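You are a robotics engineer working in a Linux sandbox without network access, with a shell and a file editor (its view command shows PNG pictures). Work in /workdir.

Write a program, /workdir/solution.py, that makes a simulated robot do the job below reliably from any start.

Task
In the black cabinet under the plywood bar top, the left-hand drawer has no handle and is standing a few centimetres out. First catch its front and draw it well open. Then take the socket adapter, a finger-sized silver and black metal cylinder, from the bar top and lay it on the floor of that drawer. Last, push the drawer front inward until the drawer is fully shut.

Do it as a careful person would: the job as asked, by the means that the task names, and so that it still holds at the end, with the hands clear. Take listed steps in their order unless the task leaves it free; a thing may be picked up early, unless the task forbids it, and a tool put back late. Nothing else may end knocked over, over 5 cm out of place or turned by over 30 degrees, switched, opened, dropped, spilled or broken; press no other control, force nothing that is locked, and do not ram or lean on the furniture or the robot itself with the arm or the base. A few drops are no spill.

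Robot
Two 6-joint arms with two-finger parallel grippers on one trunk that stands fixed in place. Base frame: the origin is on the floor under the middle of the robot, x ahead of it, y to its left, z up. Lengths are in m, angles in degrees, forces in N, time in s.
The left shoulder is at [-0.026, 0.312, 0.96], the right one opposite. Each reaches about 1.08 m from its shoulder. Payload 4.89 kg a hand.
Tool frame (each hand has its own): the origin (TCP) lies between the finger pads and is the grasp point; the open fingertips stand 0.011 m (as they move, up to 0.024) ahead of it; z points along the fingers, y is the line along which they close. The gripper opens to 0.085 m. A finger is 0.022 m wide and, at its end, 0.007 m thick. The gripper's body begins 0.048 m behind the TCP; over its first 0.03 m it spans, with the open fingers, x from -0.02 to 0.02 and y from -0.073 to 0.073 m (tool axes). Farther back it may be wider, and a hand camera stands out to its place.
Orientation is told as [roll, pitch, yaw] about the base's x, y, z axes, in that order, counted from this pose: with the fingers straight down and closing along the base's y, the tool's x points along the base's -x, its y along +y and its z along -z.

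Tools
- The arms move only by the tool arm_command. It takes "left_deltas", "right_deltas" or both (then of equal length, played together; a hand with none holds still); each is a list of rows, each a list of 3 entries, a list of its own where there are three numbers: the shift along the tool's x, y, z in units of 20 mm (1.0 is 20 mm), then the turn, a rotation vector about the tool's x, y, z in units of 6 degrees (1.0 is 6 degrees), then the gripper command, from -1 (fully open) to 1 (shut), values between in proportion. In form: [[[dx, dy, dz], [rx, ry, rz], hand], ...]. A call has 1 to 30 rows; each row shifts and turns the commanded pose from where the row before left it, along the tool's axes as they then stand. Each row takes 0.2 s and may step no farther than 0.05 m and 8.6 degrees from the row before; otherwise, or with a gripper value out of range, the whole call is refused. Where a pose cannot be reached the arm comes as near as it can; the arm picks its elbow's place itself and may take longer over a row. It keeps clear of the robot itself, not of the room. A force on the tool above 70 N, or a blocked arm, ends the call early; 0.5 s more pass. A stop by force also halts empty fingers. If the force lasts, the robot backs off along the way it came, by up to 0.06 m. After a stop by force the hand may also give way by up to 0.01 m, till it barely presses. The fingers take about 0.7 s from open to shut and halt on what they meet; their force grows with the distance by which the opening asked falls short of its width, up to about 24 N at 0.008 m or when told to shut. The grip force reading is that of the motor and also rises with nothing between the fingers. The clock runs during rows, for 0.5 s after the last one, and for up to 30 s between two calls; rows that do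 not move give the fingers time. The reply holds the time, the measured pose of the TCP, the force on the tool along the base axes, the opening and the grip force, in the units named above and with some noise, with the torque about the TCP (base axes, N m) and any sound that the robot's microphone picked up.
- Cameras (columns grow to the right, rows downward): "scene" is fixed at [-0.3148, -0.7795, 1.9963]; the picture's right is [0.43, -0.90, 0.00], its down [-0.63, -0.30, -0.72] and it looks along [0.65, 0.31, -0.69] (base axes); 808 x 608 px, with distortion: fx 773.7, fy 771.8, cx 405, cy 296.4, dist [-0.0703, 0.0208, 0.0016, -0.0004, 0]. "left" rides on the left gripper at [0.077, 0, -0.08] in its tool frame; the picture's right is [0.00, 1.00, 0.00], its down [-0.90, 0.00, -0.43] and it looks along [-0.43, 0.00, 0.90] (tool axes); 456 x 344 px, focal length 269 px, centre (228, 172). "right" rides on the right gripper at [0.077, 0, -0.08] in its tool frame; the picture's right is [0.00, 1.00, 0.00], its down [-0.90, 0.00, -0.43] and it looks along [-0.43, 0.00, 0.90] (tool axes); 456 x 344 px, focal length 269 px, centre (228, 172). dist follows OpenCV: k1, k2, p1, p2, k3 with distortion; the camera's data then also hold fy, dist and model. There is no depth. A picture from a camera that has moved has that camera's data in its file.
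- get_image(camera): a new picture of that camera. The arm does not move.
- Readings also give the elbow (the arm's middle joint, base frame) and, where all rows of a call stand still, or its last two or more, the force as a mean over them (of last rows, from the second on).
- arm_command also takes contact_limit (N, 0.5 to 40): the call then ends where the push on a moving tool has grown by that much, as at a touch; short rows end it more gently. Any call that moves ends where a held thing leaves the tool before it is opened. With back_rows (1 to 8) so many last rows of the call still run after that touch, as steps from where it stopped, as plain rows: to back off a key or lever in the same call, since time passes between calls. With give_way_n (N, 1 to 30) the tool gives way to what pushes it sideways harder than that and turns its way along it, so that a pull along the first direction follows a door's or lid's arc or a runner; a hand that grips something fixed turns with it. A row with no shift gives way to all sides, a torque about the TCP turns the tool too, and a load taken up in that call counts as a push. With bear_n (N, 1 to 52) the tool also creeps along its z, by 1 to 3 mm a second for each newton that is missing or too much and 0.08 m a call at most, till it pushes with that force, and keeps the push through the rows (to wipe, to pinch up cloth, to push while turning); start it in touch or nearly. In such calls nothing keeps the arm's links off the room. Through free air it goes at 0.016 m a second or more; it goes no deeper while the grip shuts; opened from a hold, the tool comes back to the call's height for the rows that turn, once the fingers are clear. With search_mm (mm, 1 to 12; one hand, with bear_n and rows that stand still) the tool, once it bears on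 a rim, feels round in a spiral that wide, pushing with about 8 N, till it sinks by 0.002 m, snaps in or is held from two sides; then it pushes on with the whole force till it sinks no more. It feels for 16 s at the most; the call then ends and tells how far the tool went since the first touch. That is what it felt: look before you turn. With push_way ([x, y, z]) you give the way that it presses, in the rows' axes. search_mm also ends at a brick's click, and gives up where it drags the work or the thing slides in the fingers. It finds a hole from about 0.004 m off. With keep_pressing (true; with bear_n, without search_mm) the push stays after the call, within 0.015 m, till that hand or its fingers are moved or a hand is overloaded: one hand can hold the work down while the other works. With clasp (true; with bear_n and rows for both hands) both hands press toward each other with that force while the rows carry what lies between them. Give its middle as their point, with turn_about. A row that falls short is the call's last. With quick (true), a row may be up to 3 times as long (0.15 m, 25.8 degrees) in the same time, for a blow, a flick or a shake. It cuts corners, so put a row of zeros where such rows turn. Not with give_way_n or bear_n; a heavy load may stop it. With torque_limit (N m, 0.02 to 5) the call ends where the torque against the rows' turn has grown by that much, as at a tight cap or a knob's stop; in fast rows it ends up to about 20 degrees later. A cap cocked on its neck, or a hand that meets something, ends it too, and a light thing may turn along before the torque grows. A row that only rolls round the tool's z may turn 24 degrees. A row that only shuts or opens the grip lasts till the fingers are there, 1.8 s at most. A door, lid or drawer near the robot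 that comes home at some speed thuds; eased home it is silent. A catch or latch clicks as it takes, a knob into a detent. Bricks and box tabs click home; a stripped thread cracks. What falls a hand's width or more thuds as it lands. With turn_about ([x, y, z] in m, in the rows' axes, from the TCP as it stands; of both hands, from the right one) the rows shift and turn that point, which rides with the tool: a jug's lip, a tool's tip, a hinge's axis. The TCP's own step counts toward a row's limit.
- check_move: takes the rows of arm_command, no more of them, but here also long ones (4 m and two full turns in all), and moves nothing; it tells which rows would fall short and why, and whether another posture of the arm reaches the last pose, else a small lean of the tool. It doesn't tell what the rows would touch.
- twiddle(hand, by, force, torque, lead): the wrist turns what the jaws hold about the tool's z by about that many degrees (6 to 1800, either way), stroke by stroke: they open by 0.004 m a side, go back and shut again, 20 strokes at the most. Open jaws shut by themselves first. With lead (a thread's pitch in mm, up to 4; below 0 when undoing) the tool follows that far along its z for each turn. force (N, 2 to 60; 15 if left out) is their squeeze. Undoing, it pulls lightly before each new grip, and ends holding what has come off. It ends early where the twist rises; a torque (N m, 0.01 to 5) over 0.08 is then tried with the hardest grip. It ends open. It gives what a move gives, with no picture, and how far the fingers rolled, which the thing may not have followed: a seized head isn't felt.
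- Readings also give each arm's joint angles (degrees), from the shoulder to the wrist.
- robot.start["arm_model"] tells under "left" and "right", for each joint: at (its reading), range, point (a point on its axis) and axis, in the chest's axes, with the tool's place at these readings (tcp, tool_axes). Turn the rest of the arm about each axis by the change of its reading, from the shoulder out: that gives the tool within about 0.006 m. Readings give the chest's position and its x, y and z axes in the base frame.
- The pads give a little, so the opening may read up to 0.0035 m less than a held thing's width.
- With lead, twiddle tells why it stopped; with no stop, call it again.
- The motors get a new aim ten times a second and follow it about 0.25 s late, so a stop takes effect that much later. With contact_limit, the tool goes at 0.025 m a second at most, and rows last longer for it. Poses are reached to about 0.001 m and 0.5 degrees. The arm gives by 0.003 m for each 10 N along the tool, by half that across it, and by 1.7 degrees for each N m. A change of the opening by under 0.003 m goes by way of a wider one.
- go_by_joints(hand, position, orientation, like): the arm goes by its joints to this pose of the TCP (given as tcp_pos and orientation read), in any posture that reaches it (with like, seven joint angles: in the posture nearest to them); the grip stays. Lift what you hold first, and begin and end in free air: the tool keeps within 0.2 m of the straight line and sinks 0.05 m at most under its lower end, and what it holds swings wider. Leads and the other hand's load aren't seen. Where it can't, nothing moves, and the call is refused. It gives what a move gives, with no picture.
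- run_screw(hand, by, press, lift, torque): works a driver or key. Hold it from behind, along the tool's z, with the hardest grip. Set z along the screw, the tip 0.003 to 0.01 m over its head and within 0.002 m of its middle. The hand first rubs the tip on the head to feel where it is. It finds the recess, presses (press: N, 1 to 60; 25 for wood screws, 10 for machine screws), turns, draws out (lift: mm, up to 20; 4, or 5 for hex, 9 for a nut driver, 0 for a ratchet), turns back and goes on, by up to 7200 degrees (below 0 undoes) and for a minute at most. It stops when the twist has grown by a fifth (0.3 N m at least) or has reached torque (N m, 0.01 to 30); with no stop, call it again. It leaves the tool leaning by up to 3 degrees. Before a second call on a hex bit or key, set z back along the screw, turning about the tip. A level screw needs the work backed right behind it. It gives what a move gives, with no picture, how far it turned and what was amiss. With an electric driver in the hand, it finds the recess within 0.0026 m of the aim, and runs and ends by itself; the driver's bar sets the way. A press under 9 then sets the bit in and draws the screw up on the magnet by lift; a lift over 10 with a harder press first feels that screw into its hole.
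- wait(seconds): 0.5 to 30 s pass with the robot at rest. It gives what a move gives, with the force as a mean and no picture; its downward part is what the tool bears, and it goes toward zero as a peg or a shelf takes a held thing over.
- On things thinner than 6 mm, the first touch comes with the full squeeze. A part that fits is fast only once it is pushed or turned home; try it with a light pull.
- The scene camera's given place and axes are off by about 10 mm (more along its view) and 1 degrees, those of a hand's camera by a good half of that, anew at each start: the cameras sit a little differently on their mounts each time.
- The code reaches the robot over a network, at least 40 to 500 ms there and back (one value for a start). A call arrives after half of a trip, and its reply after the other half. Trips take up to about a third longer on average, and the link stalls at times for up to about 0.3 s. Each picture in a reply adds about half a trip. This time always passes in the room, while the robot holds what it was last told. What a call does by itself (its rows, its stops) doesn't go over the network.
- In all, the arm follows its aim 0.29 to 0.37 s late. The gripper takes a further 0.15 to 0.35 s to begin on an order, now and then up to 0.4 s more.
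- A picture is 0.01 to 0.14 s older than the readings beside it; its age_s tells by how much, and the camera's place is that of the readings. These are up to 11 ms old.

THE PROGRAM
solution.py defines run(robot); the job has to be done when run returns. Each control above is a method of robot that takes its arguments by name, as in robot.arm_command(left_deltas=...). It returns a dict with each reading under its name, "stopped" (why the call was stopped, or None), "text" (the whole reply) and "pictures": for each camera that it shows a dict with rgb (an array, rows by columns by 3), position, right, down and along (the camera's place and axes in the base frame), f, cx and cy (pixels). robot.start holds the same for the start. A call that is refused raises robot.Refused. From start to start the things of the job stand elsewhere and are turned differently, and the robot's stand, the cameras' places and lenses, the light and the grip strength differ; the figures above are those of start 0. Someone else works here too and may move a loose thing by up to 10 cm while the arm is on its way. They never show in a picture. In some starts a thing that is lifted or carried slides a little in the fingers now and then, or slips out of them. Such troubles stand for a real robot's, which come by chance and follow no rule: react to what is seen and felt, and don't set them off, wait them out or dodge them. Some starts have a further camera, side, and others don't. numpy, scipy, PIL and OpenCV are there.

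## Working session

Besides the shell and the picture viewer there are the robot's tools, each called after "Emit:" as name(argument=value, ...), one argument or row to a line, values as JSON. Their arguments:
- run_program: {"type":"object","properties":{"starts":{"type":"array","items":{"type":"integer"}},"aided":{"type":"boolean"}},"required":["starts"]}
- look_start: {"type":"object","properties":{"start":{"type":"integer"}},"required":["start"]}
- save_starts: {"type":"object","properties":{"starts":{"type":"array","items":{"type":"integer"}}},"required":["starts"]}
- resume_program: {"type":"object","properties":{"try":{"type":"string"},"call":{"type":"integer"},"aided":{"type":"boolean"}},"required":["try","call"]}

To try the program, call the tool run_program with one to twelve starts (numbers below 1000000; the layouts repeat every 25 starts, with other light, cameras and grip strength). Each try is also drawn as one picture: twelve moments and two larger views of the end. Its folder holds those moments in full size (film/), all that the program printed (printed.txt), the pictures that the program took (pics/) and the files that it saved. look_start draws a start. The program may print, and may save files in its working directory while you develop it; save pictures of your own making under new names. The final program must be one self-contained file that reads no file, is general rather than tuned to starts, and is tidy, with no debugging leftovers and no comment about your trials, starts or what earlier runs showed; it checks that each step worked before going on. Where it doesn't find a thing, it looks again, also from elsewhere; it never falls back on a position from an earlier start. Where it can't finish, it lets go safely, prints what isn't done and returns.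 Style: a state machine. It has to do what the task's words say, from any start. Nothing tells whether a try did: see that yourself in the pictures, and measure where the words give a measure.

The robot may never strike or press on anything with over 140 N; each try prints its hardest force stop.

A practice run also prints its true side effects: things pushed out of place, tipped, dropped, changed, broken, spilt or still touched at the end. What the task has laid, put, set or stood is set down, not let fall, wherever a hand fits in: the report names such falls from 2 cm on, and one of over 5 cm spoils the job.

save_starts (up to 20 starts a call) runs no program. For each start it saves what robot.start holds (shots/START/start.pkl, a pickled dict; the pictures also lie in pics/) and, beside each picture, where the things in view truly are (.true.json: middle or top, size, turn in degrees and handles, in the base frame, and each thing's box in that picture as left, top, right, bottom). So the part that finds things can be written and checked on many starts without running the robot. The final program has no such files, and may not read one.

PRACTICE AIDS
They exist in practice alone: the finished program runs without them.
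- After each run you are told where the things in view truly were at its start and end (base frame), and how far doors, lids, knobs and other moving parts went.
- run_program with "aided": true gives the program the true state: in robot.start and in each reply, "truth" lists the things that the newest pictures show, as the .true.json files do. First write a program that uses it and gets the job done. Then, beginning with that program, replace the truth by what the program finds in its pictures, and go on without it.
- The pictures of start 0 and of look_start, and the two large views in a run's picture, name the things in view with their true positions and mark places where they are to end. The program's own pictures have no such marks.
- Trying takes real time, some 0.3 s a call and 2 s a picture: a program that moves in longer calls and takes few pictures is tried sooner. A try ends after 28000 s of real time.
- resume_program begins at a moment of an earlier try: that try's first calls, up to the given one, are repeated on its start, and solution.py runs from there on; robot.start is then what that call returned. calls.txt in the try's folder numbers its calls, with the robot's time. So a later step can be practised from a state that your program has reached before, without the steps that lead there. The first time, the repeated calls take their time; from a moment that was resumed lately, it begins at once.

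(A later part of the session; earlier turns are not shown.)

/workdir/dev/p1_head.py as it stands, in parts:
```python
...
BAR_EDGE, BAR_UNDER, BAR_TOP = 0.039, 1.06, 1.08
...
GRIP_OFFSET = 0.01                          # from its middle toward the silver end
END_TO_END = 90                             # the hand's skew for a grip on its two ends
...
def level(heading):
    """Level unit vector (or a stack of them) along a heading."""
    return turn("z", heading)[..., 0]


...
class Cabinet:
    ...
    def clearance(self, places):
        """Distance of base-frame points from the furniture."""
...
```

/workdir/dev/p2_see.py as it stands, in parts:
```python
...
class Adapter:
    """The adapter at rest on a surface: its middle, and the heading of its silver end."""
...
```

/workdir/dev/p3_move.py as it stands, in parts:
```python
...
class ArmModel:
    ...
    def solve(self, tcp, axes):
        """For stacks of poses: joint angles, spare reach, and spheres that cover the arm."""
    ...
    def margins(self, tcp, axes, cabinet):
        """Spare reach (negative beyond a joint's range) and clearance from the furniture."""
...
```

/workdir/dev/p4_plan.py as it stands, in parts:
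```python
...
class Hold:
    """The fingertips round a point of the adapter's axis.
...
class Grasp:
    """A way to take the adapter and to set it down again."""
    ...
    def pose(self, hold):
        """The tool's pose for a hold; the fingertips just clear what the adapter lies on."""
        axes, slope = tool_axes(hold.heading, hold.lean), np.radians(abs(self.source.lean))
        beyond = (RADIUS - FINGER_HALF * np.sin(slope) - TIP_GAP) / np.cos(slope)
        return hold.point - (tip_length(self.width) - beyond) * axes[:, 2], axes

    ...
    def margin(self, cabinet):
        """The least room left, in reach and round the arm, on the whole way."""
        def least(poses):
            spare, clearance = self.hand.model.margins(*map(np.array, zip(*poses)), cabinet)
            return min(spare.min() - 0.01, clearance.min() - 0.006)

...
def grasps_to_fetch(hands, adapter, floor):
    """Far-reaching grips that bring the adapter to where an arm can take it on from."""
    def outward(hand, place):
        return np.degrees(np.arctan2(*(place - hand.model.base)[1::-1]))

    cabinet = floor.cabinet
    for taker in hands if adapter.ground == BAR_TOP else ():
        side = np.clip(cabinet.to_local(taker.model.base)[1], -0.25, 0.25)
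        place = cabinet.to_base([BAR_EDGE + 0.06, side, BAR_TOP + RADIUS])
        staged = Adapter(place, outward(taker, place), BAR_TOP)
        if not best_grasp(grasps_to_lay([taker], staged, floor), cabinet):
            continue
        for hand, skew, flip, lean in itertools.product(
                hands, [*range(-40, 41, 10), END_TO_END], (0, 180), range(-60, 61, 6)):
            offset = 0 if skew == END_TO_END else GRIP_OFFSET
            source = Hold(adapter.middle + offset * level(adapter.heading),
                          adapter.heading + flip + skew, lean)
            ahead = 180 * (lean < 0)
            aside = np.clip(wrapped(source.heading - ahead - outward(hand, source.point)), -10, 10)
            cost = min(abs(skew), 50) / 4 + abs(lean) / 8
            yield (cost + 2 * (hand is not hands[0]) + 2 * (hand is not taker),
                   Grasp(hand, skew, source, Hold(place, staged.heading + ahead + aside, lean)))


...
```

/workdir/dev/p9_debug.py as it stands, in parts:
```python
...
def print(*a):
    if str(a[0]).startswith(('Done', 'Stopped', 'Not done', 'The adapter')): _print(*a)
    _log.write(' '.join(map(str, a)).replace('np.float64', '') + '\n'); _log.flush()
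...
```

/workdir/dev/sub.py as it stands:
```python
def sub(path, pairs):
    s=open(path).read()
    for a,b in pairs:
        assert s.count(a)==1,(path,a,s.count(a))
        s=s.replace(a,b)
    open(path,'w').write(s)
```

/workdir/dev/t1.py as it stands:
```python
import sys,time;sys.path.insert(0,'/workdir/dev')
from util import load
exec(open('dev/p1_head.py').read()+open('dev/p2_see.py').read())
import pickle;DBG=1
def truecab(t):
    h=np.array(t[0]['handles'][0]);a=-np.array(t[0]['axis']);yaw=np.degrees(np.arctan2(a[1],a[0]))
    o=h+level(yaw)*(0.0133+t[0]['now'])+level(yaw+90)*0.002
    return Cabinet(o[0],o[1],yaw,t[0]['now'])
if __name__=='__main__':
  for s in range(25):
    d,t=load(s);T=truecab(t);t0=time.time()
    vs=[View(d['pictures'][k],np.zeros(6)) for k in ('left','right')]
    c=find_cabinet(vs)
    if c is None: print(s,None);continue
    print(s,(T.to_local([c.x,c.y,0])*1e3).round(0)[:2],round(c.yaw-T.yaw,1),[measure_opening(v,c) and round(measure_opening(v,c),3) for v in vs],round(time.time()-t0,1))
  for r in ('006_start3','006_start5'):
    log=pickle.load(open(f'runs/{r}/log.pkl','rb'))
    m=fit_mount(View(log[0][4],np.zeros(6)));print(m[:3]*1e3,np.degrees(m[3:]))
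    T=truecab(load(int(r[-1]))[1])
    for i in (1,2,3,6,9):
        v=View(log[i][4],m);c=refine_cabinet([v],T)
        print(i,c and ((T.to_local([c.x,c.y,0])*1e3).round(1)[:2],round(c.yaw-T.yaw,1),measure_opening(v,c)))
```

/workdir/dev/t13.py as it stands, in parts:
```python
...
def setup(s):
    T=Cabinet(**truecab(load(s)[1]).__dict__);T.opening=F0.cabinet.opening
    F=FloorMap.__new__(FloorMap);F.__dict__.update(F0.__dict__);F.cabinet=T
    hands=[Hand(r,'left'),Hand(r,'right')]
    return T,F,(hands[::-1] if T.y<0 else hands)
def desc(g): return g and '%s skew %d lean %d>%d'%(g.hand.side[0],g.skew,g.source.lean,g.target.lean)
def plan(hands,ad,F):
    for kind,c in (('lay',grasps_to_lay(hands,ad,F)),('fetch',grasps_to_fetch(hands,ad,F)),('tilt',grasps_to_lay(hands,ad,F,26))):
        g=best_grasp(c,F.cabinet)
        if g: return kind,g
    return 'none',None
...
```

```bash
cd /workdir && cat dev/p1_head.py && cat dev/p5_job.py
```

```text
"""Open the handleless drawer, lay the socket adapter on its floor, shut the drawer.

Everything is found with the hand cameras, each calibrated on its own fingers.
Cabinet frame: the origin is on the floor under the middle of the drawer's opening,
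x points into the cabinet, y to the left, z up. Lengths in m, angles in degrees.
"""
import contextlib
import itertools
from collections import Counter
from dataclasses import dataclass, replace

import cv2
import numpy as np
from scipy import ndimage
from scipy.optimize import least_squares
from scipy.spatial.transform import Rotation

# Sizes of the furniture, in the cabinet frame.
BAR_EDGE, BAR_UNDER, BAR_TOP = 0.039, 1.06, 1.08
LIP_X, LIP_Z, COUNTER_TOP = -0.036, 0.879, 0.914
COUNTER_LEFT, COUNTER_RIGHT = 0.26, -0.68
FRONT_TOP, FRONT_BOTTOM, FRONT_THICK, FRONT_HALF = 0.851, 0.695, 0.0195, 0.2
WALL_TOP, WALL_INNER, WALL_OUTER, RAIL_UNDER = 0.812, 0.161, 0.175, 0.834
FLOOR_Z, FLOOR_START, FLOOR_END = 0.722, 0.03, 0.368   # start, end: behind the front
DRAW_TO, FULLY_OPEN, WELL_OPEN, HOOK_SLACK = 0.352, 0.342, 0.29, 0.008
FREE_ABOVE, FREE_BEFORE = 1.16, -0.12    # the hand is free above this z, or short of this x

# The surfaces that the adapter may lie on, by their height: how far they extend in x and y,
# where to look at them from (x, y, z, lean), and the likeness that tells it from their clutter.
EXTENTS = {BAR_TOP: ((BAR_EDGE, 0.5), (-0.6, 0.6)),
           COUNTER_TOP: ((LIP_X, 0.22), (COUNTER_RIGHT, COUNTER_LEFT)),
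           FLOOR_Z: ((-0.33, 0.11), (-WALL_INNER, WALL_INNER))}
VIEWPOINTS = {BAR_TOP: [(x, y, 1.33, lean) for x, lean in ((-0.08, 32), (-0.17, 25))
                        for y in (0, -0.15, 0.15, -0.3, 0.3)],
              COUNTER_TOP: [(-0.1, y, 1.12, 30) for y in (0, 0.15, -0.15, -0.35)],
              FLOOR_Z: [(-0.19, 0, 1.08, -13), (-0.2, 0.04, 1.0, -8), (-0.2, -0.04, 1.0, -8),
                        (-0.14, 0, 0.9, 28)]}
LEAST_LIKENESS = {BAR_TOP: 1.15, COUNTER_TOP: 1.55, FLOOR_Z: 1.3}

# The adapter.
LENGTH, RADIUS, BLACK_RADIUS = 0.075, 0.011, 0.009
GRIP_OFFSET = 0.01                          # from its middle toward the silver end
END_TO_END = 90                             # the hand's skew for a grip on its two ends
TIP_GAP = 0.002                             # left under the fingertips when it is gripped
HOVER, CARRY_LIFT, ENTRY_RISE = 0.09, 0.025, 0.22

# The hand, in the tool frame.
FULL_OPENING, FINGER_HALF, TIP_OPEN, TIP_SHUT = 0.085, 0.011, 0.011, 0.024
LENS = np.array([0.077, 0.0, -0.08])
LENS_AXES = np.array([[0, 1, 0], [-0.9026, 0, -0.4304], [-0.4304, 0, 0.9026]]).T
UP = np.array([0.0, 0.0, 1.0])
POINTING_DOWN = np.diag([-1.0, 1.0, -1.0])


class GiveUp(Exception):
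    """The job can't be carried on."""


# ---------------------------------------------------------------- geometry

def turn(axis, degrees):
    """Rotation matrix (or a stack of them) about the axis 'x', 'y' or 'z'."""
    angle = np.radians(np.asarray(degrees, float))[..., None]
    return Rotation.from_rotvec(angle * np.eye(3)["xyz".index(axis)]).as_matrix()


def tool_axes(heading, lean, spin=0.0):
    """Tool axes with the fingers leaning from straight down toward a heading.

    With spin 0 the camera hangs under the leaning hand, with 180 it rides on top.
    """
    return turn("z", heading) @ turn("y", -np.asarray(lean)) @ POINTING_DOWN @ turn("z", spin)


def level(heading):
    """Level unit vector (or a stack of them) along a heading."""
    return turn("z", heading)[..., 0]


def wrapped(degrees, period=360.0):
    return (degrees + period / 2) % period - period / 2


def unit(vectors):
    return vectors / np.linalg.norm(vectors, axis=-1, keepdims=True)


def grid(*ranges):
    return np.array(list(itertools.product(*ranges)), float)


def points(x, y, z):
    return np.stack(np.broadcast_arrays(x, y, z), -1).astype(float)


def tip_length(opening):
    """How far the fingertips stand ahead of the TCP at an opening."""
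    return TIP_SHUT - (TIP_SHUT - TIP_OPEN) * (opening / FULL_OPENING) ** 2


@dataclass
class Cabinet:
    """Where the cabinet stands in the base frame, and how far the drawer is out."""
    x: float
    y: float
    yaw: float
    opening: float = 0.0

    def to_base(self, local):
        return np.asarray(local, float) @ turn("z", self.yaw).T + [self.x, self.y, 0]

    def to_local(self, place):
        return (np.asarray(place) - [self.x, self.y, 0]) @ turn("z", self.yaw)

    def tool(self, lean, spin=0.0):
        return tool_axes(self.yaw, lean, spin)

    def clearance(self, places):
        """Distance of base-frame points from the furniture."""
        front = -self.opening
        boxes = np.array([
            [[BAR_EDGE, -1.0, BAR_UNDER], [0.8, 2.0, BAR_TOP]],
            [[0.105, 0.17, COUNTER_TOP], [0.6, COUNTER_LEFT, BAR_UNDER]],
            [[LIP_X - 0.002, COUNTER_RIGHT, LIP_Z], [0.6, COUNTER_LEFT, COUNTER_TOP]],
            [[-FRONT_THICK, COUNTER_RIGHT, 0], [0.6, -WALL_OUTER, LIP_Z]],
            [[0, WALL_OUTER, 0], [0.6, COUNTER_LEFT, LIP_Z]],
            [[0, -WALL_OUTER, RAIL_UNDER], [0.6, WALL_OUTER, LIP_Z]],
            [[front - FRONT_THICK, -FRONT_HALF, FRONT_BOTTOM], [front, FRONT_HALF, FRONT_TOP]],
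            [[front, WALL_INNER, FRONT_BOTTOM], [0, WALL_OUTER, WALL_TOP]],
            [[front, -WALL_OUTER, FRONT_BOTTOM], [0, -WALL_INNER, WALL_TOP]],
            [[front, -WALL_OUTER, FRONT_BOTTOM], [0.6, WALL_OUTER, FLOOR_Z + 0.01]]])
        local = self.to_local(places)[..., None, :]
        outside = np.maximum(np.maximum(boxes[:, 0] - local, local - boxes[:, 1]), 0)
        return np.linalg.norm(outside, axis=-1).min(-1)


# ---------------------------------------------------------------- the job

class Job:
    """The state machine. Each state is a method that gives the next state's name.

    find_cabinet > measure_cabinet > draw_open > check_open > map_floor > find_adapter > hover
    > grip > carry > set_down > check_drawer > push_shut > clear_away

    A state whose check fails leads back to an earlier one; VISITS limits how often.
    """

    VISITS = {"find_cabinet": 4, "measure_cabinet": 4, "draw_open": 5, "check_open": 5,
              "map_floor": 12, "find_adapter": 30, "hover": 40, "grip": 24, "carry": 24,
              "put_back": 24, "set_down": 24, "check_drawer": 6, "push_shut": 4, "clear_away": 1}

    def __init__(self, robot):
        self.hands = [Hand(robot, "left"), Hand(robot, "right")]
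        self.views = [View(robot.start["pictures"][hand.side], np.zeros(6)) for hand in self.hands]
        self.visits = Counter()
        self.to_do = ["draw the drawer open", "lay the adapter in it", "push the drawer shut"]
        self.cabinet = self.floor = self.adapter = self.grasp = None
        self.failed = []
        self.holding = False

    def run(self):
        state = "find_cabinet"
        while state:
            self.visits[state] += 1
            if self.visits[state] > self.VISITS[state]:
                raise GiveUp(f"step '{state}' did not succeed")
            state = getattr(self, state)()

    def stand_down(self):
        """Set down what is held, and get clear."""
        if self.holding and self.put_back() == "set_down":
            self.set_down()
        if self.cabinet:
            self.park()

    # -- helpers

    @property
    def hand(self):
        return self.hands[0]

    def use(self, hand, calibrated=True):
        """Make a hand the working one, with the other out of its way."""
        other = self.hands[1 - self.hands.index(hand)]
        self.hands = [other, hand]
        self.park()
        self.hands = [hand, other]
        if calibrated and hand.mount is None:
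            self.calibrate()

    def park(self):
        if not self.hand.parked:
            self.travel(np.array([0.3, 0.5 * self.hand.model.hand, 1.3]), POINTING_DOWN)
            self.hand.parked = True

    def travel(self, place, axes):
        """Go through free air, round the bar's edge where the straight way isn't free."""
        hand = self.hand
        ends = self.cabinet.to_local([hand.tcp, place]) if self.cabinet else None
        if ends is not None and ends[:, 2].min() < FREE_ABOVE and ends[:, 0].max() > FREE_BEFORE:
            low = ends[:, 2].argmin()
            corner = [min(ends[low, 0], FREE_BEFORE), ends[low, 1], FREE_ABOVE]
            hand.move(*hand.swing_to(self.cabinet.to_base(corner), (hand.axes, axes)[low]))
        return hand.move(*hand.swing_to(place, axes))

    def can_reach(self, place, axes):
        spare, clearance = self.hand.model.margins(place, axes, self.cabinet)
        return spare.min() > 0.005 and clearance.min() > 0.005

    def looks(self, *viewpoints):
        """Pictures from viewpoints (x, y, z, lean), cabinet frame, skipping those out of reach."""
        for *local, lean in viewpoints:
            pose = self.cabinet.to_base(local), self.cabinet.tool(lean)
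            if self.can_reach(*pose) and self.travel(*pose):
                yield self.hand.look()

    def seek(self, ground, viewpoints):
        """The adapter, if it shows on a surface from one of the viewpoints."""
        found = (find_adapter(view, self.cabinet, ground) for view in self.looks(*viewpoints))
        return next(filter(None, found), None)

    def calibrate(self):
        """Find the camera's mount from the fingers over the light bar top. Gives that view."""
        y = np.clip(self.cabinet.to_local(self.hand.model.base)[1], -0.2, 0.2)
        for view in self.looks(*[(-0.06, y + dy, 1.2, lean) for lean in (20, 30)
                                 for dy in (0, -0.1, 0.1)], (-0.15, y, 1.22, 30)):
            self.hand.mount = fit_mount(view)
            if self.hand.mount is not None:
                return view
        raise GiveUp(f"the {self.hand.side} camera doesn't show its fingers")

    def take_aim(self):
        """Correct the grasp by a new picture. Gives a state to go back to if that won't do."""
        before, source = self.adapter, self.grasp.source
        seen = find_adapter(self.hand.look(), self.cabinet, before.ground, before)
        if not seen:
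            self.failed.append(self.grasp)
            return "find_adapter"
        self.adapter, twist = seen, wrapped(seen.heading - before.heading)
        if not seen.agrees_with(before):
            return "hover"
        source.point = seen.middle + turn("z", twist) @ (source.point - before.middle)
        source.heading += twist
        return None

    def has_adapter(self):
        self.holding = abs(self.hand.opening - self.grasp.width) < 0.008
        return self.holding

    def withdraw(self, rise):
        """Back out along the fingers, and open them."""
        hand = self.hand
        way = hand.axes[:, 2]
        hand.move((hand.tcp + rise * way / way[2], hand.axes), speed=0.1)
        hand.set_opening(FULL_OPENING)

    # -- states

    def find_cabinet(self):
        """Place the cabinet roughly, from the first pictures or else from a look round."""
        if self.visits["find_cabinet"] > 1:
            self.cabinet = None
            place = np.array([0.3, 0.1 * self.visits["find_cabinet"] * self.hand.model.hand, 1.3])
            for heading in (45, 0, -45):
                self.travel(place, tool_axes(heading, 25))
                self.views.append(self.hand.look())
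        self.cabinet = guess_cabinet(self.views[-5:])
        return "measure_cabinet" if self.cabinet else "find_cabinet"

    def measure_cabinet(self):
        """Measure the cabinet and the drawer's opening with the nearer hand's camera."""
        nearer = min(self.hands,
                     key=lambda hand: np.hypot(*self.cabinet.to_local(hand.model.base)[:2]))
        self.use(nearer, calibrated=False)
        over_bar = self.calibrate()
        wide = next(self.looks((-0.32, 0.05, 1.22, 28)), None)
        self.views += [wide] if wide else []
        guess, before = guess_cabinet(self.views[-5:]), self.cabinet
        if not guess or not wide:
            return "find_cabinet"
        self.cabinet = guess
        if np.hypot(guess.x - before.x, guess.y - before.y) > 0.08:
            return "measure_cabinet"
        confirmed = refine_cabinet(wide, guess)
        if not confirmed:
            return "find_cabinet"
        self.cabinet = confirmed
        for near in self.looks((-0.14, 0, 1.05, 5), (-0.2, 0.04, 1.1, 5)):
            cabinet, mount = fit_cabinet([over_bar, wide, near], self.cabinet, self.hand.mount)
            opening = cabinet and measure_opening(near, cabinet)
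            if opening:
                self.cabinet, self.hand.mount = replace(cabinet, opening=opening), mount
                return "draw_open"
        return "find_cabinet"

    def draw_open(self):
        """Put one open finger behind the drawer's front and pull, righting the hand on the way."""
        hand, cabinet = self.hand, self.cabinet
        inward = level(cabinet.yaw)

        def hook(opening, slack):
            axes = cabinet.tool(np.interp(opening, [0.1, 0.3], [30, 0]), 90 * hand.model.hand)
            along = axes[:, 2]
            behind = np.cross(along, level(cabinet.yaw + 90))
            edge = cabinet.to_base([-opening, 0, FRONT_TOP])
            return edge + (slack - FULL_OPENING / 2) * behind + (0.012 - TIP_OPEN) * along, axes

        hooked, axes = hook(cabinet.opening, HOOK_SLACK)
        self.travel(hooked - 0.15 * axes[:, 2], axes)
        hand.move((hooked - 0.05 * axes[:, 2], axes), speed=0.1)
        if hand.move((hooked, axes), touch=4):
            stations = [at for at in (0.1, 0.3) if at > cabinet.opening] + [DRAW_TO]
            hand.move(*[hook(at, 0) for at in stations], touch=15)
            hand.move((hand.tcp + HOOK_SLACK * inward, hand.axes), speed=0.02)
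        cabinet.opening += max((hooked - hand.tcp) @ inward, 0)
        self.withdraw(0.13)
        return "check_open"

    def check_open(self):
        """See how far the drawer has come."""
        for expected in (self.cabinet.opening, 0.2, 0.06):
            view = next(self.looks((0.03 - expected, 0, 1.17, 0)), None)
            opening = view and measure_opening(view, self.cabinet)
            if opening:
                self.cabinet.opening = opening
                if opening < (FULLY_OPEN if self.visits["draw_open"] < 3 else WELL_OPEN):
                    return "draw_open"
                self.to_do.remove("draw the drawer open")
                return "map_floor"
        raise GiveUp("the drawer's front is not to be seen")

    def map_floor(self):
        """Find free floor in the drawer."""
        for hand in tuple(self.hands):
            self.use(hand)
            for view in self.looks(*VIEWPOINTS[FLOOR_Z]):
                self.floor = FloorMap(view, self.cabinet)
                if self.floor.best_spot(LENGTHWISE) is not None:
                    return "hover" if self.adapter else "find_adapter"
        raise GiveUp("there is no room on the drawer's floor")

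    def find_adapter(self):
        """Look along the bar top from where the hand is, and where the adapter may have fallen."""
        grounds = (BAR_TOP, FLOOR_Z, COUNTER_TOP) if self.grasp else (BAR_TOP,)
        aside = np.clip(self.cabinet.to_local(self.hand.tcp)[1], -0.25, 0.25)
        parts = slice(3), slice(3, None)
        for hand, part, ground in itertools.product(self.hands, parts, grounds):
            self.use(hand)
            shift = [0, aside if ground == BAR_TOP else 0, 0, 0]
            self.adapter = self.seek(ground, np.add(VIEWPOINTS[ground][part], shift))
            if self.adapter:
                return "hover" if ground == BAR_TOP else "map_floor"
        raise GiveUp("the adapter is not to be found")

    def hover(self):
        """Choose a grasp, go over the adapter, and see that it still lies there."""
        self.grasp = grasp = plan_grasp(self.hands, self.adapter, self.floor, self.failed)
        if not grasp and self.adapter.ground == FLOOR_Z:
            print("The adapter fell into the drawer and can't be taken up to be laid afresh.")
            return "push_shut"
        if not grasp:
            raise GiveUp("the adapter can't be gripped where it lies")
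        self.use(grasp.hand)
        self.travel(*grasp.pose(grasp.source.backed(HOVER)))
        return self.take_aim() or "grip"

    def grip(self):
        """Take a last look, go down round the adapter, and shut the fingers on it."""
        hand, grasp = self.hand, self.grasp
        hand.move(grasp.pose(grasp.source.backed(0.04)), speed=0.08)
        again = self.take_aim()
        if again:
            self.withdraw(HOVER - 0.04)
            return again
        opening = FULL_OPENING if grasp.source.is_on(BAR_TOP) else grasp.spread
        hand.set_opening(opening)
        hand.move(grasp.pose(grasp.source.backed(0.025)), speed=0.03)
        place, axes = grasp.pose(grasp.source)
        hand.move((place, axes), speed=0.015, touch=4)
        if np.linalg.norm(hand.tcp - place) < 0.005:
            hand.set_opening(0)
            if self.has_adapter():
                return "carry"
            hand.set_opening(opening)
        self.failed.append(grasp)
        self.withdraw(HOVER)
        return "hover"

    def carry(self):
        """Lift the adapter and take it to just over its target."""
        hand, way = self.hand, self.grasp.way(self.cabinet)
        arrived = (hand.move(way[0], speed=0.05) and self.has_adapter()
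                   and hand.move(*way[1:], speed=0.12))
        if self.has_adapter():
            return "set_down" if arrived else "put_back"
        self.withdraw(HOVER)
        return "find_adapter"

    def put_back(self):
        """The way is blocked: take the adapter back to where it lay."""
        hand, grasp = self.hand, self.grasp
        way = grasp.way(self.cabinet)
        reached = np.argmin([np.linalg.norm(place - hand.tcp) for place, _ in way])
        hand.move(*way[max(reached - 1, 0)::-1], speed=0.08)
        self.failed.append(grasp)
        grasp.target = grasp.source
        if self.has_adapter():
            return "set_down"
        self.withdraw(HOVER)
        return "find_adapter"

    def set_down(self):
        """Lower the adapter till it is borne, and let go."""
        hand, grasp = self.hand, self.grasp
        place, axes = grasp.pose(grasp.target)
        hand.move((place - 0.005 * UP, axes), speed=0.012, touch=3)
        hand.set_opening(min(grasp.width + 0.018, FULL_OPENING))
        self.holding = False
        in_drawer = grasp.target.is_on(FLOOR_Z)
        self.withdraw(ENTRY_RISE if in_drawer else HOVER)
        return "check_drawer" if in_drawer else "find_adapter"

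    def check_drawer(self):
        """See that the adapter lies on the drawer's floor, and not on what else is there."""
        self.adapter = self.seek(FLOOR_Z, VIEWPOINTS[FLOOR_Z])
        if not self.adapter:
            return "find_adapter"
        on_clutter = self.floor.room_at(self.adapter.middle[None])[0] < 0.004
        if on_clutter and self.visits["check_drawer"] < 3:
            return "map_floor"
        self.to_do.remove("lay the adapter in it")
        return "push_shut"

    def push_shut(self):
        """Push the front in with the shut fingertips, easing it home."""
        hand, cabinet = self.hand, self.cabinet
        inward = level(cabinet.yaw)

        def tips_at(x, lean=32):
            slope = np.radians(lean)
            ahead = TIP_SHUT * np.sin(slope) + FINGER_HALF * np.cos(slope)
            place = cabinet.to_base([x - FRONT_THICK - ahead, 0, FRONT_TOP - 0.011])
            return place, cabinet.tool(lean)

        lean = np.interp(cabinet.opening, [0.1, DRAW_TO], [32, 8])
        place, axes = tips_at(-cabinet.opening - 0.02, lean)
        self.travel(place + 0.13 * UP - 0.03 * inward * (lean > 20), axes)
        hand.set_opening(0)
        stopped = (hand.move((place + 0.05 * UP, axes), speed=0.1)
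                   and hand.move((place, axes), touch=5)
                   and hand.move(tips_at(-min(cabinet.opening, 0.1)), tips_at(-0.015), touch=15)
                   and not hand.move(tips_at(0.016), speed=0.006, touch=10))
        left = (tips_at(0)[0] - hand.tcp) @ inward
        home = stopped and left < 0.008
        cabinet.opening = 0.0 if home else float(np.clip(left, 0, cabinet.opening))
        hand.move((hand.tcp - 0.03 * inward, hand.axes), speed=0.05)
        self.withdraw(0.13)
        if not home:
            return "push_shut"
        self.to_do.remove("push the drawer shut")
        return "clear_away"

    def clear_away(self):
        self.park()


def run(robot):
    job = Job(robot)
    try:
        job.run()
    except (GiveUp, robot.Refused) as trouble:
        print(f"Stopped: {trouble}.")
        with contextlib.suppress(robot.Refused):
            job.stand_down()
    if job.to_do:
        print(f"Not done: {', '.join(job.to_do)}.")
    else:
        print("Done: the adapter lies in the drawer, and the drawer is shut.")
```

```bash
cd /workdir && cat dev/t18.py && cat dev/t26.py && cat dev/t23.py && cat dev/p3_move.py
```

```text
exec(open('dev/t13.py').read().split("if __name__")[0])
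def moved(k):
    g=np.random.default_rng(k);s=k%25;T,F,hands=setup(s);a=[x for x in load(s)[1] if 'adapter' in x['name']][0]
    while True:
        p=np.array(a['centre'])+g.uniform(0.03,0.1)*level(g.uniform(0,360))
        if T.to_local(p)[0]>0.08: break
    h=a['yaw']+180+g.uniform(-35,35);kind,G=plan(hands,Adapter(p,h,BAR_TOP),F)
    return s,p.round(2).tolist(),T.to_local(p)[:2].round(2).tolist(),round(wrapped(h,180)),kind,desc(G)
if __name__=='__main__':
    V=views('019_start66');v=V[28];c=v.cab
    for px in (245,272):
        ray=v.axes@np.r_[(np.array([228,px])-v.centre)/v.f,1];o=c.to_local(v.position);rr=ray@turn('z',c.yaw)
        print(px,[(x,round(float(o[2]+(x-o[0])/rr[0]*rr[2]),4)) for x in (-0.036,0,0.019)])
    print('back',c.to_local(v.on_plane([228,198],FLOOR_Z)))
    with Pool(2) as P: res=P.map(moved,range(200))
    print(Counter(x[4] for x in res))
    for x in res:
        if x[4] in('none','tilt'): print(x)
exec(open('dev/t13.py').read().split("if __name__")[0])
T,F,hands=setup(17);H=[h for h in hands if h.side=='right'][0];m=H.model
print('base',m.base,'upper',m.upper,'fore',m.fore,'aside',m.aside,'link',m.link,'tool',m.tool)
P=np.array([1.11,-0.142,1.091]);d=P-m.base;out=np.degrees(np.arctan2(d[1],d[0]));print('distance',np.hypot(*d[:2]),'outward',out,'near end',np.hypot(*(d-LENGTH/2*level(-29))[:2]))
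for lean in (30,42,48,-42,-48,-54,-60,-63,-66,-72):
    best=None
    for dh in range(-40,41,5):
        D=np.arange(1.0,1.16,0.001)
        poses=[]
        for x in D:
            h=Hold(np.r_[(m.base+x*level(out))[:2],1.091],out+dh+180*(lean<0),lean);poses.append(Grasp(H,0,h,h).pose(h))
        sp,cl=m.margins(*map(np.array,zip(*poses)),T)
        ok=np.flatnonzero(sp>0)
        if len(ok) and (best is None or D[ok[-1]]>best[0]): best=(D[ok[-1]].round(3),dh,cl[ok[-1]].round(3))
    print(lean,best)
exec(open('dev/t13.py').read().split("if __name__")[0])
def one(a):
    s,d=a;T,F,hands=setup(s);T.opening-=d;F.x=F.x+d;a=[x for x in load(s)[1] if 'adapter' in x['name']][0]
    k,g=plan(hands,Adapter(np.array(a['centre']),a['yaw']+180,BAR_TOP),F)
    return '%d:%s'%(s,k[0]+('%d'%g.skew if g else ''))
if __name__=='__main__':
    print(F0.cabinet.opening)
    with Pool(2) as P:
        for d in (0,0.006,0.012,0.018): print(d,*P.map(one,[(s,d) for s in range(25)]))
# ---------------------------------------------------------------- moving

class ArmModel:
    """Inverse kinematics of one arm (elbow up), worked out in the left arm's mirror image."""

    def __init__(self, side, start):
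        model = start["arm_model"][side]
        at, axes = np.array(model["point"]), np.array(model["axis"])
        self.hand = 1 if side == "left" else -1
        self.mirror = np.diag([1.0, self.hand, 1.0])
        self.base = at[0] + start["chest position"]
        self.upper = np.linalg.norm(np.cross(at[3] - at[1], axes[1]))
        self.fore = np.linalg.norm(np.cross(at[4] - at[3], axes[1]))
        self.aside = abs((at[5] - at[0]) @ axes[1])
        self.link = abs((at[6] - at[5]) @ axes[5])
        self.tool = abs((np.array(model["tcp"]) - at[5]) @ axes[6])
        self.limits = np.delete(np.array(model["range"]), 2, 0)

    def solve(self, tcp, axes):
        """For stacks of poses: joint angles, spare reach, and spheres that cover the arm."""
        place, tool = (tcp - self.base) @ self.mirror, self.mirror @ axes @ self.mirror
        ahead = tool[..., 2]
        wrist = place - self.tool * ahead
        span = np.maximum(np.hypot(wrist[:, 0], wrist[:, 1]), self.aside)
        heading = np.degrees(np.arctan2(wrist[:, 1], wrist[:, 0]) + np.arcsin(self.aside / span))
        forward, outward = level(heading), level(heading + 90)
        link = np.cross(ahead, outward)
        link /= np.linalg.norm(link, axis=1, keepdims=True)
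        knuckle = wrist - self.link * link
        fore_end = knuckle + self.aside * outward
        distance = np.linalg.norm(fore_end, axis=1)
        bend = np.arccos(np.clip((distance ** 2 - self.upper ** 2 - self.fore ** 2)
                                 / (2 * self.upper * self.fore), -1, 1))
        lean = (np.arctan2((fore_end * forward).sum(1), fore_end[:, 2])
                - np.arctan2(self.fore * np.sin(bend), self.upper + self.fore * np.cos(bend)))
        joints = np.degrees(np.column_stack([
            -np.radians(heading), lean, bend,
            lean + bend + np.arctan2(link[:, 2], (link * forward).sum(1)),
            np.arccos(-(ahead * outward).sum(1)),
            np.arctan2(-(link * tool[..., 1]).sum(1), -(link * tool[..., 0]).sum(1))]))
        elbow = self.upper * (np.sin(lean)[:, None] * forward + np.cos(lean)[:, None] * UP)
        links = [elbow + share * (fore_end - elbow) for share in np.linspace(0.3, 1, 6)]
        links += [fore_end + 0.03 * outward, fore_end - 0.06 * outward, knuckle,
                  knuckle - 0.02 * link, wrist - 0.02 * ahead]
        links += [place - back * ahead for back in (0.12, 0.16, 0.2)]
        palm = grid([0], [-0.053, 0, 0.053], [-0.066])
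        back_block = grid([-0.037], [-0.018, 0.018], [-0.094])
        body = np.vstack([palm, back_block, LENS - 0.0125 * LENS_AXES[:, 2]])
        fingers = grid([0], [-0.048, 0.048], [-0.035, -0.015])
        hand = tcp[:, None] + np.vstack([body, fingers]) @ axes.transpose(0, 2, 1)
        centres = np.concatenate([np.stack(links, 1) @ self.mirror + self.base, hand], 1)
        radii = np.repeat([0.044, 0.021, 0.003], [len(links), len(body), len(fingers)])
        return joints, self.upper + self.fore - distance, centres, radii

    def margins(self, tcp, axes, cabinet):
        """Spare reach (negative beyond a joint's range) and clearance from the furniture."""
        tcp, axes = np.reshape(tcp, (-1, 3)), np.reshape(axes, (-1, 3, 3))
        axes = np.broadcast_to(axes, (len(tcp), 3, 3))
        joints, spare, centres, radii = self.solve(tcp, axes)
        in_range = ((joints[:, [0, 1, 3, 4, 5]] > self.limits[[0, 1, 3, 4, 5], 0] + 6)
                    & (joints[:, [0, 1, 3, 4, 5]] < self.limits[[0, 1, 3, 4, 5], 1] - 6)).all(1)
        in_range &= (joints[:, 2] < self.limits[2, 1] - 6) & (np.abs(joints[:, 4] - 90) < 60)
        return np.where(in_range, spare, -1), (cabinet.clearance(centres) - radii).min(1)

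    def roll(self, tcp, axes):
        """The last joint's angle at a pose, as a turn about the tool's z."""
        return -self.hand * self.solve(tcp[None], axes[None])[0][0, 5]


class Hand:
    """One arm with its gripper and camera."""

    def __init__(self, robot, side):
        self.robot, self.side = robot, side
        self.model = ArmModel(side, robot.start)
        self.grip = -1.0
        self.mount = None
        self.parked = False
        self._read(robot.start)

    def _read(self, reply):
        self.tcp = np.array(reply[f"{self.side}_tcp_pos"])
        angles = reply[f"{self.side}_orientation"]
        self.axes = Rotation.from_euler("xyz", angles, degrees=True).as_matrix() @ POINTING_DOWN
        self.opening = reply[f"{self.side}_opening"]

    def _send(self, rows, **options):
        """Play rows; False if they were stopped."""
        for first in range(0, len(rows), 30):
            reply = self.robot.arm_command(
                **{f"{self.side}_deltas": rows[first:first + 30]}, **options)
            self._read(reply)
            if reply["stopped"]:
                return False
        return True

    def _still(self, count):
        return [[[0, 0, 0], [0, 0, 0], self.grip]] * count

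    def move(self, *poses, speed=0.2, touch=None):
        """Go straight through poses (place, axes). False if the way ended early.

        With touch, the way ends where the push on the hand has grown by so many N.
        """
        tcp, axes, rows = self.tcp, self.axes, []
        for place, target in poses:
            swing = Rotation.from_matrix(axes.T @ target).as_rotvec(degrees=True)
            count = int(max(np.linalg.norm(place - tcp) / (0.2 * speed),
                            np.linalg.norm(swing) / 8)) + 1
            for _ in range(count):
                shift = (place - tcp) / count @ axes
                rows.append([(shift / 0.02).tolist(), (swing / count / 6).tolist(), self.grip])
                axes = axes @ Rotation.from_rotvec(swing / count, degrees=True).as_matrix()
            tcp = place
        self.parked = False
        if not self._send(rows + self._still(2), **({"contact_limit": touch} if touch else {})):
            return False
        skew = np.degrees(Rotation.from_matrix(self.axes.T @ axes).magnitude())
        return np.linalg.norm(self.tcp - tcp) < 0.012 and skew < 4

    def swing_to(self, place, axes):
        """Poses on the straight way to a pose that turn the last joint within its range."""
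        roll = self.model.roll(place, axes) - self.model.roll(self.tcp, self.axes)
        rest = Rotation.from_matrix(self.axes.T @ axes @ turn("z", -roll)).as_rotvec()
        shares = np.linspace(0, 1, int(abs(roll) // 100) + 2)[1:]
        return [(self.tcp + share * (place - self.tcp),
                 self.axes @ Rotation.from_rotvec(share * rest).as_matrix()
                 @ turn("z", share * roll))
                for share in shares]

    def set_opening(self, opening):
        grip = float(np.clip(1 - 2 * opening / FULL_OPENING, -1, 1))
        if grip != self.grip:
            self.grip = grip
            self._send(self._still(3))

    def look(self):
        picture = self.robot.get_image(camera=self.side)["pictures"][self.side]
        return View(picture, np.zeros(6) if self.mount is None else self.mount)
```

```bash
cd /workdir && cat dev/t13.py && cat dev/sub.py && cat build.sh && time python3 dev/t18.py
```

```text
exec(open('dev/vv.py').read())
from util import load
from t1 import truecab
from multiprocessing import Pool
class R: pass
V=views('011_start16');r=R();r.start=load(1)[0]
F0=FloorMap(V[4],V[4].cab)
def setup(s):
    T=Cabinet(**truecab(load(s)[1]).__dict__);T.opening=F0.cabinet.opening
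    F=FloorMap.__new__(FloorMap);F.__dict__.update(F0.__dict__);F.cabinet=T
    hands=[Hand(r,'left'),Hand(r,'right')]
    return T,F,(hands[::-1] if T.y<0 else hands)
def desc(g): return g and '%s skew %d lean %d>%d'%(g.hand.side[0],g.skew,g.source.lean,g.target.lean)
def plan(hands,ad,F):
    for kind,c in (('lay',grasps_to_lay(hands,ad,F)),('fetch',grasps_to_fetch(hands,ad,F)),('tilt',grasps_to_lay(hands,ad,F,26))):
        g=best_grasp(c,F.cabinet)
        if g: return kind,g
    return 'none',None
def lay(s):
    T,F,hands=setup(s);a=[x for x in load(s)[1] if 'adapter' in x['name']][0];t=time.process_time()
    k,g=plan(hands,Adapter(np.array(a['centre']),a['yaw']+180,BAR_TOP),F)
    return s,k,desc(g),g and round(float(g.margin(T)),3),round(time.process_time()-t,1)
def fallen(k):
    g=np.random.default_rng(k);T,F,hands=setup(g.integers(25));t=time.process_time()
    if k%2: z=COUNTER_TOP;p=[g.uniform(-.01,.12),g.uniform(-.25,.14)]
    else: z=FLOOR_Z;p=[g.uniform(-.29,.03),g.uniform(-.125,.125)]
    h=g.uniform(0,360);kind,G=plan(hands,Adapter(T.to_base([*p,z+RADIUS]),h+T.yaw,z),F)
    return z,np.round(p,2).tolist(),round(wrapped(h,180)),kind,desc(G),round(time.process_time()-t,1)
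if __name__=='__main__':
  with Pool(2) as P:
    if 'l' in sys.argv[1]:
        for x in P.map(lay,range(25)): print(*x)
    if 'f' in sys.argv[1]:
        res=P.map(fallen,range(120));print(Counter((x[0],x[3]) for x in res),max(x[-1] for x in res));print(Counter(x[4] and x[4].split('lean')[1].split('>')[1] for x in res))
        for x in sorted(res,key=lambda x:x[:2]):
            if x[3]=='none': print(*x[:3],end=' | ')
def sub(path, pairs):
    s=open(path).read()
    for a,b in pairs:
        assert s.count(a)==1,(path,a,s.count(a))
        s=s.replace(a,b)
    open(path,'w').write(s)
#!/bin/bash
cd /workdir
cat dev/p1_head.py dev/p2_see.py dev/p3_move.py dev/p4_plan.py dev/p5_job.py > solution.py
[ "$1" = dev ] && cat dev/p9_debug.py >> solution.py
python3 -c "import ast;ast.parse(open('solution.py').read())" && wc -l solution.py
245 [(-0.036, 0.8576), (0, 0.8437), (0.019, 0.8363)]
272 [(-0.036, 0.8791), (0, 0.8688), (0.019, 0.8634)]
back [ 0.1165 -0.0089  0.722 ]
Counter({'lay': 145, 'fetch': 28, 'none': 27})
(4, [1.08, 0.08, 1.09], [0.21, -0.05], 41, 'none', None)
(7, [1.06, 0.12, 1.09], [0.34, 0.04], 20, 'none', None)
(13, [1.05, 0.07, 1.09], [0.29, -0.06], 7, 'none', None)
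(17, [1.06, -0.05, 1.09], [0.29, 0.01], -41, 'none', None)
(19, [1.09, 0.2, 1.09], [0.37, 0.02], 81, 'none', None)
(6, [1.11, -0.26, 1.09], [0.39, -0.14], -68, 'none', None)
(18, [1.1, 0.17, 1.09], [0.28, 0.04], 13, 'none', None)
(6, [1.11, -0.29, 1.09], [0.39, -0.17], -46, 'none', None)
(9, [1.07, 0.19, 1.09], [0.35, 0.11], 39, 'none', None)
(10, [1.08, 0.18, 1.09], [0.31, 0.0], -38, 'none', None)
(17, [1.05, -0.09, 1.09], [0.29, -0.02], -44, 'none', None)
(1, [1.05, 0.08, 1.09], [0.28, -0.0], -82, 'none', None)
(4, [1.07, 0.08, 1.09], [0.21, -0.06], 63, 'none', None)
(7, [1.06, 0.09, 1.09], [0.35, 0.0], -19, 'none', None)
(9, [1.1, 0.21, 1.09], [0.38, 0.12], 83, 'none', None)
(17, [1.08, -0.1, 1.09], [0.31, -0.03], -55, 'none', None)
(6, [1.12, -0.27, 1.09], [0.4, -0.16], 74, 'none', None)
(9, [1.07, 0.2, 1.09], [0.35, 0.11], 84, 'none', None)
(17, [1.06, -0.05, 1.09], [0.29, 0.01], -38, 'none', None)
(18, [1.12, 0.12, 1.09], [0.3, -0.02], 31, 'none', None)
(23, [1.09, -0.11, 1.09], [0.32, 0.05], -52, 'none', None)
(18, [1.09, 0.15, 1.09], [0.27, 0.01], 47, 'none', None)
(19, [1.12, 0.26, 1.09], [0.4, 0.08], 83, 'none', None)
(13, [1.08, 0.16, 1.09], [0.31, 0.02], -10, 'none', None)
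(18, [1.08, 0.17, 1.09], [0.26, 0.03], 69, 'none', None)
(4, [1.08, 0.0, 1.09], [0.21, -0.13], 65, 'none', None)
(19, [1.1, 0.16, 1.09], [0.38, -0.02], 80, 'none', None)
real	2m24.977s
user	4m36.168s
sys	0m1.267s
```

```bash
cd /workdir && python3 - <<'E'
exec(open('dev/sub.py').read())
sub('dev/p4_plan.py',[
("return min(spare.min() - 0.01, clearance.min() - 0.006)","return min(spare.min() - 0.003, clearance.min() - 0.006)"),
("""        for hand, skew, flip, lean in itertools.product(
                hands, [*range(-40, 41, 10), END_TO_END], (0, 180), range(-60, 61, 6)):
            offset = 0 if skew == END_TO_END else GRIP_OFFSET
""","""        for hand, (skew, offset), flip, lean in itertools.product(
                hands, grips, (0, 180), range(-57, 58, 6)):
"""),
("""    cabinet = floor.cabinet
    for taker in""","""    cabinet = floor.cabinet
    grips = [(END_TO_END, 0),
             *itertools.product(range(-40, 41, 10), (GRIP_OFFSET, 0.025, -0.025))]
    for taker in"""),
("""            cost = min(abs(skew), 50) / 4 + abs(lean) / 8
""","""            cost = min(abs(skew), 50) / 4 + abs(lean) / 8 + 12 * (abs(offset) > GRIP_OFFSET)
"""),
])
E
./build.sh && cat dev/vv.py && cat > dev/t27.py <<'E'
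exec(open('dev/t13.py').read().split("if __name__")[0])
def full(g): return g and desc(g)+' margin %.4f'%g.margin(T)
T,F,hands=setup(17)
t=time.process_time();ad=Adapter(np.array([1.11,-0.142,1.091]),151,BAR_TOP)
k,g=plan(hands,ad,F);print(k,full(g),g and (g.source.point-ad.middle)@level(151),time.process_time()-t)
E
python3 dev/t27.py; time python3 dev/t18.py
```

```text
1138 solution.py
import sys,time,pickle,glob;sys.path.insert(0,'/workdir/dev')
exec(''.join(open(f'/workdir/dev/{p}.py').read() for p in ('p1_head','p2_see','p3_move','p4_plan')))
np.set_printoptions(precision=4,suppress=True,linewidth=180)
def views(run):
    out=[]
    for d in pickle.load(open(f'/workdir/runs/{run}/views.pkl','rb')):
        v=View.__new__(View);v.__dict__.update(d);v.shade=np.log(v.rgb.mean(2)+15).astype(np.float32);v.clear=v._beside_fingers()
        v.cab=Cabinet(**d['cab']) if d['cab'] else None;out.append(v)
    return out
def onbar(c):
    def f(p): x=c.to_local(p)[...,0];return (x>BAR_EDGE+0.008)&(x<BAR_BACK)
    return f
def crop(v,p,r=40,s=4,img=None):
    u,w=np.int32(v.project(np.array(p)));im=np.pad(v.rgb if img is None else img,((r+200,r+200),(r+200,r+200),(0,0)))
    u=np.clip(u,-190,640);w=np.clip(w,-190,530)
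    return cv2.resize(im[w+200:w+200+2*r,u+200:u+200+2*r,::-1],None,fx=s,fy=s,interpolation=cv2.INTER_NEAREST)
none None None 12.052091539000001
245 [(-0.036, 0.8576), (0, 0.8437), (0.019, 0.8363)]
272 [(-0.036, 0.8791), (0, 0.8688), (0.019, 0.8634)]
back [ 0.1165 -0.0089  0.722 ]
Counter({'lay': 150, 'fetch': 34, 'none': 16})
(4, [1.08, 0.08, 1.09], [0.21, -0.05], 41, 'none', None)
(17, [1.06, -0.05, 1.09], [0.29, 0.01], -41, 'none', None)
(19, [1.09, 0.2, 1.09], [0.37, 0.02], 81, 'none', None)
(6, [1.11, -0.29, 1.09], [0.39, -0.17], -46, 'none', None)
(4, [1.07, 0.08, 1.09], [0.21, -0.06], 63, 'none', None)
(9, [1.1, 0.21, 1.09], [0.38, 0.12], 83, 'none', None)
(17, [1.08, -0.1, 1.09], [0.31, -0.03], -55, 'none', None)
(6, [1.12, -0.27, 1.09], [0.4, -0.16], 74, 'none', None)
(9, [1.07, 0.2, 1.09], [0.35, 0.11], 84, 'none', None)
(17, [1.06, -0.05, 1.09], [0.29, 0.01], -38, 'none', None)
(18, [1.12, 0.12, 1.09], [0.3, -0.02], 31, 'none', None)
(23, [1.09, -0.11, 1.09], [0.32, 0.05], -52, 'none', None)
(18, [1.09, 0.15, 1.09], [0.27, 0.01], 47, 'none', None)
(19, [1.12, 0.26, 1.09], [0.4, 0.08], 83, 'none', None)
(4, [1.08, 0.0, 1.09], [0.21, -0.13], 65, 'none', None)
(19, [1.1, 0.16, 1.09], [0.38, -0.02], 80, 'none', None)
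real	3m50.440s
user	7m0.491s
sys	0m1.018s
```

```bash
cd /workdir && cat > dev/t28.py <<'E'
exec(open('dev/t13.py').read().split("if __name__")[0])
T,F,hands=setup(17);H=[h for h in hands if h.side=='right'][0]
ad=Adapter(np.array([1.11,-0.142,1.091]),151,BAR_TOP)
for off in (0.01,0.025,0.03):
  for skew in (20,30,40,50,60):
    row=[]
    for lean in (-51,-54,-57,-60):
        h=Hold(ad.middle+off*level(151),151+skew,lean);g=Grasp(H,skew,h,h)
        sp,cl=H.model.margins(*g.pose(h),T);row.append('%d: %.4f %.3f'%(lean,sp[0],cl[0]))
    print(off,skew,*row,sep=' | ')
E
python3 dev/t28.py; ls runs | tail -30; cat runs/028_start217/printed.txt
```

```text
0.01 | 20 | -51: -0.0326 0.032 | -54: -0.0255 0.028 | -57: -0.0191 0.013 | -60: -0.0136 -0.002
0.01 | 30 | -51: -1.0000 0.032 | -54: -1.0000 0.026 | -57: -1.0000 0.011 | -60: -1.0000 -0.004
0.01 | 40 | -51: -1.0000 0.032 | -54: -1.0000 0.026 | -57: -1.0000 0.011 | -60: -1.0000 -0.004
0.01 | 50 | -51: -1.0000 0.032 | -54: -1.0000 0.027 | -57: -1.0000 0.012 | -60: -1.0000 -0.003
0.01 | 60 | -51: -0.0189 0.032 | -54: -0.0109 0.029 | -57: -0.0037 0.015 | -60: 0.0026 -0.000
0.025 | 20 | -51: -0.0231 0.032 | -54: -0.0159 0.028 | -57: -0.0096 0.014 | -60: -0.0040 -0.001
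0.025 | 30 | -51: -1.0000 0.032 | -54: -1.0000 0.026 | -57: -1.0000 0.012 | -60: -1.0000 -0.002
0.025 | 40 | -51: -1.0000 0.032 | -54: -1.0000 0.026 | -57: -1.0000 0.011 | -60: -1.0000 -0.004
0.025 | 50 | -51: -1.0000 0.032 | -54: -1.0000 0.027 | -57: -1.0000 0.012 | -60: -1.0000 -0.003
0.025 | 60 | -51: -0.0080 0.032 | -54: 0.0001 0.029 | -57: 0.0074 0.015 | -60: 0.0137 -0.000
0.03 | 20 | -51: -0.0199 0.032 | -54: -0.0128 0.029 | -57: -0.0064 0.014 | -60: -0.0009 0.000
0.03 | 30 | -51: -1.0000 0.032 | -54: -1.0000 0.027 | -57: -1.0000 0.012 | -60: -1.0000 -0.001
0.03 | 40 | -51: -1.0000 0.032 | -54: -1.0000 0.026 | -57: -1.0000 0.011 | -60: -1.0000 -0.003
0.03 | 50 | -51: -1.0000 0.032 | -54: -1.0000 0.027 | -57: -1.0000 0.012 | -60: -1.0000 -0.003
0.03 | 60 | -51: -0.0044 0.032 | -54: 0.0038 0.029 | -57: 0.0110 0.015 | -60: 0.0174 -0.000
026_start16
026_start20
026_start22
026_start5
027_start76
027_start78
027_start81
027_start84
027_start87
027_start89
027_start92
027_start94
027_start95
027_start96
027_start97
027_start99
028_start212
028_start213
028_start214
028_start215
028_start216
028_start217
028_start218
028_start219
028_start220
028_start221
028_start222
028_start223
029_start16
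029_start5
Stopped: the adapter can't be gripped where it lies.
Not done: lay the adapter in it, push the drawer shut.
```

```bash
cd /workdir && cat > dev/t28.py <<'E'
exec(open('dev/t13.py').read().split("if __name__")[0])
T,F,hands=setup(17);H=[h for h in hands if h.side=='right'][0];print(H.model.limits)
ad=Adapter(np.array([1.11,-0.142,1.091]),151,BAR_TOP)
for off in (0.025,):
  for skew in range(15,66,5):
    row=[]
    for lean in (-57,):
        h=Hold(ad.middle+off*level(151),151+skew,lean);g=Grasp(H,skew,h,h)
        p,a=g.pose(h);j,sp,_,_=H.model.solve(p[None],a[None]);print(skew,j[0].round(1),sp)
E
python3 dev/t28.py
```

```text
[[-170.  170.]
 [ -95.  112.]
 [   2.  164.]
 [ -66.  273.]
 [-170.  170.]
 [-175.  175.]]
15 [  14.2   76.5    0.   130.1  113.4 -163.7] [-0.0187]
20 [  13.1   76.5    0.   131.4  108.4 -167.6] [-0.0096]
25 [  11.8   76.4    0.   132.4  103.2 -171.2] [-0.0018]
30 [  10.5   70.6   12.   139.2   98.  -174.8] [0.0045]
35 [   9.2   68.    17.2  142.2   92.7 -178.2] [0.0092]
40 [  7.9  66.7  19.9 143.5  87.4 178.3] [0.0122]
45 [  6.6  66.1  20.9 143.7  82.1 174.8] [0.0135]
50 [  5.3  66.3  20.6 142.9  76.9 171.3] [0.0132]
55 [  4.   67.   18.9 140.9  71.7 167.6] [0.0111]
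60 [  2.8  68.7  15.4 137.7  66.7 163.7] [0.0074]
65 [  1.7  72.1   8.2 132.1  61.8 159.6] [0.0021]
```

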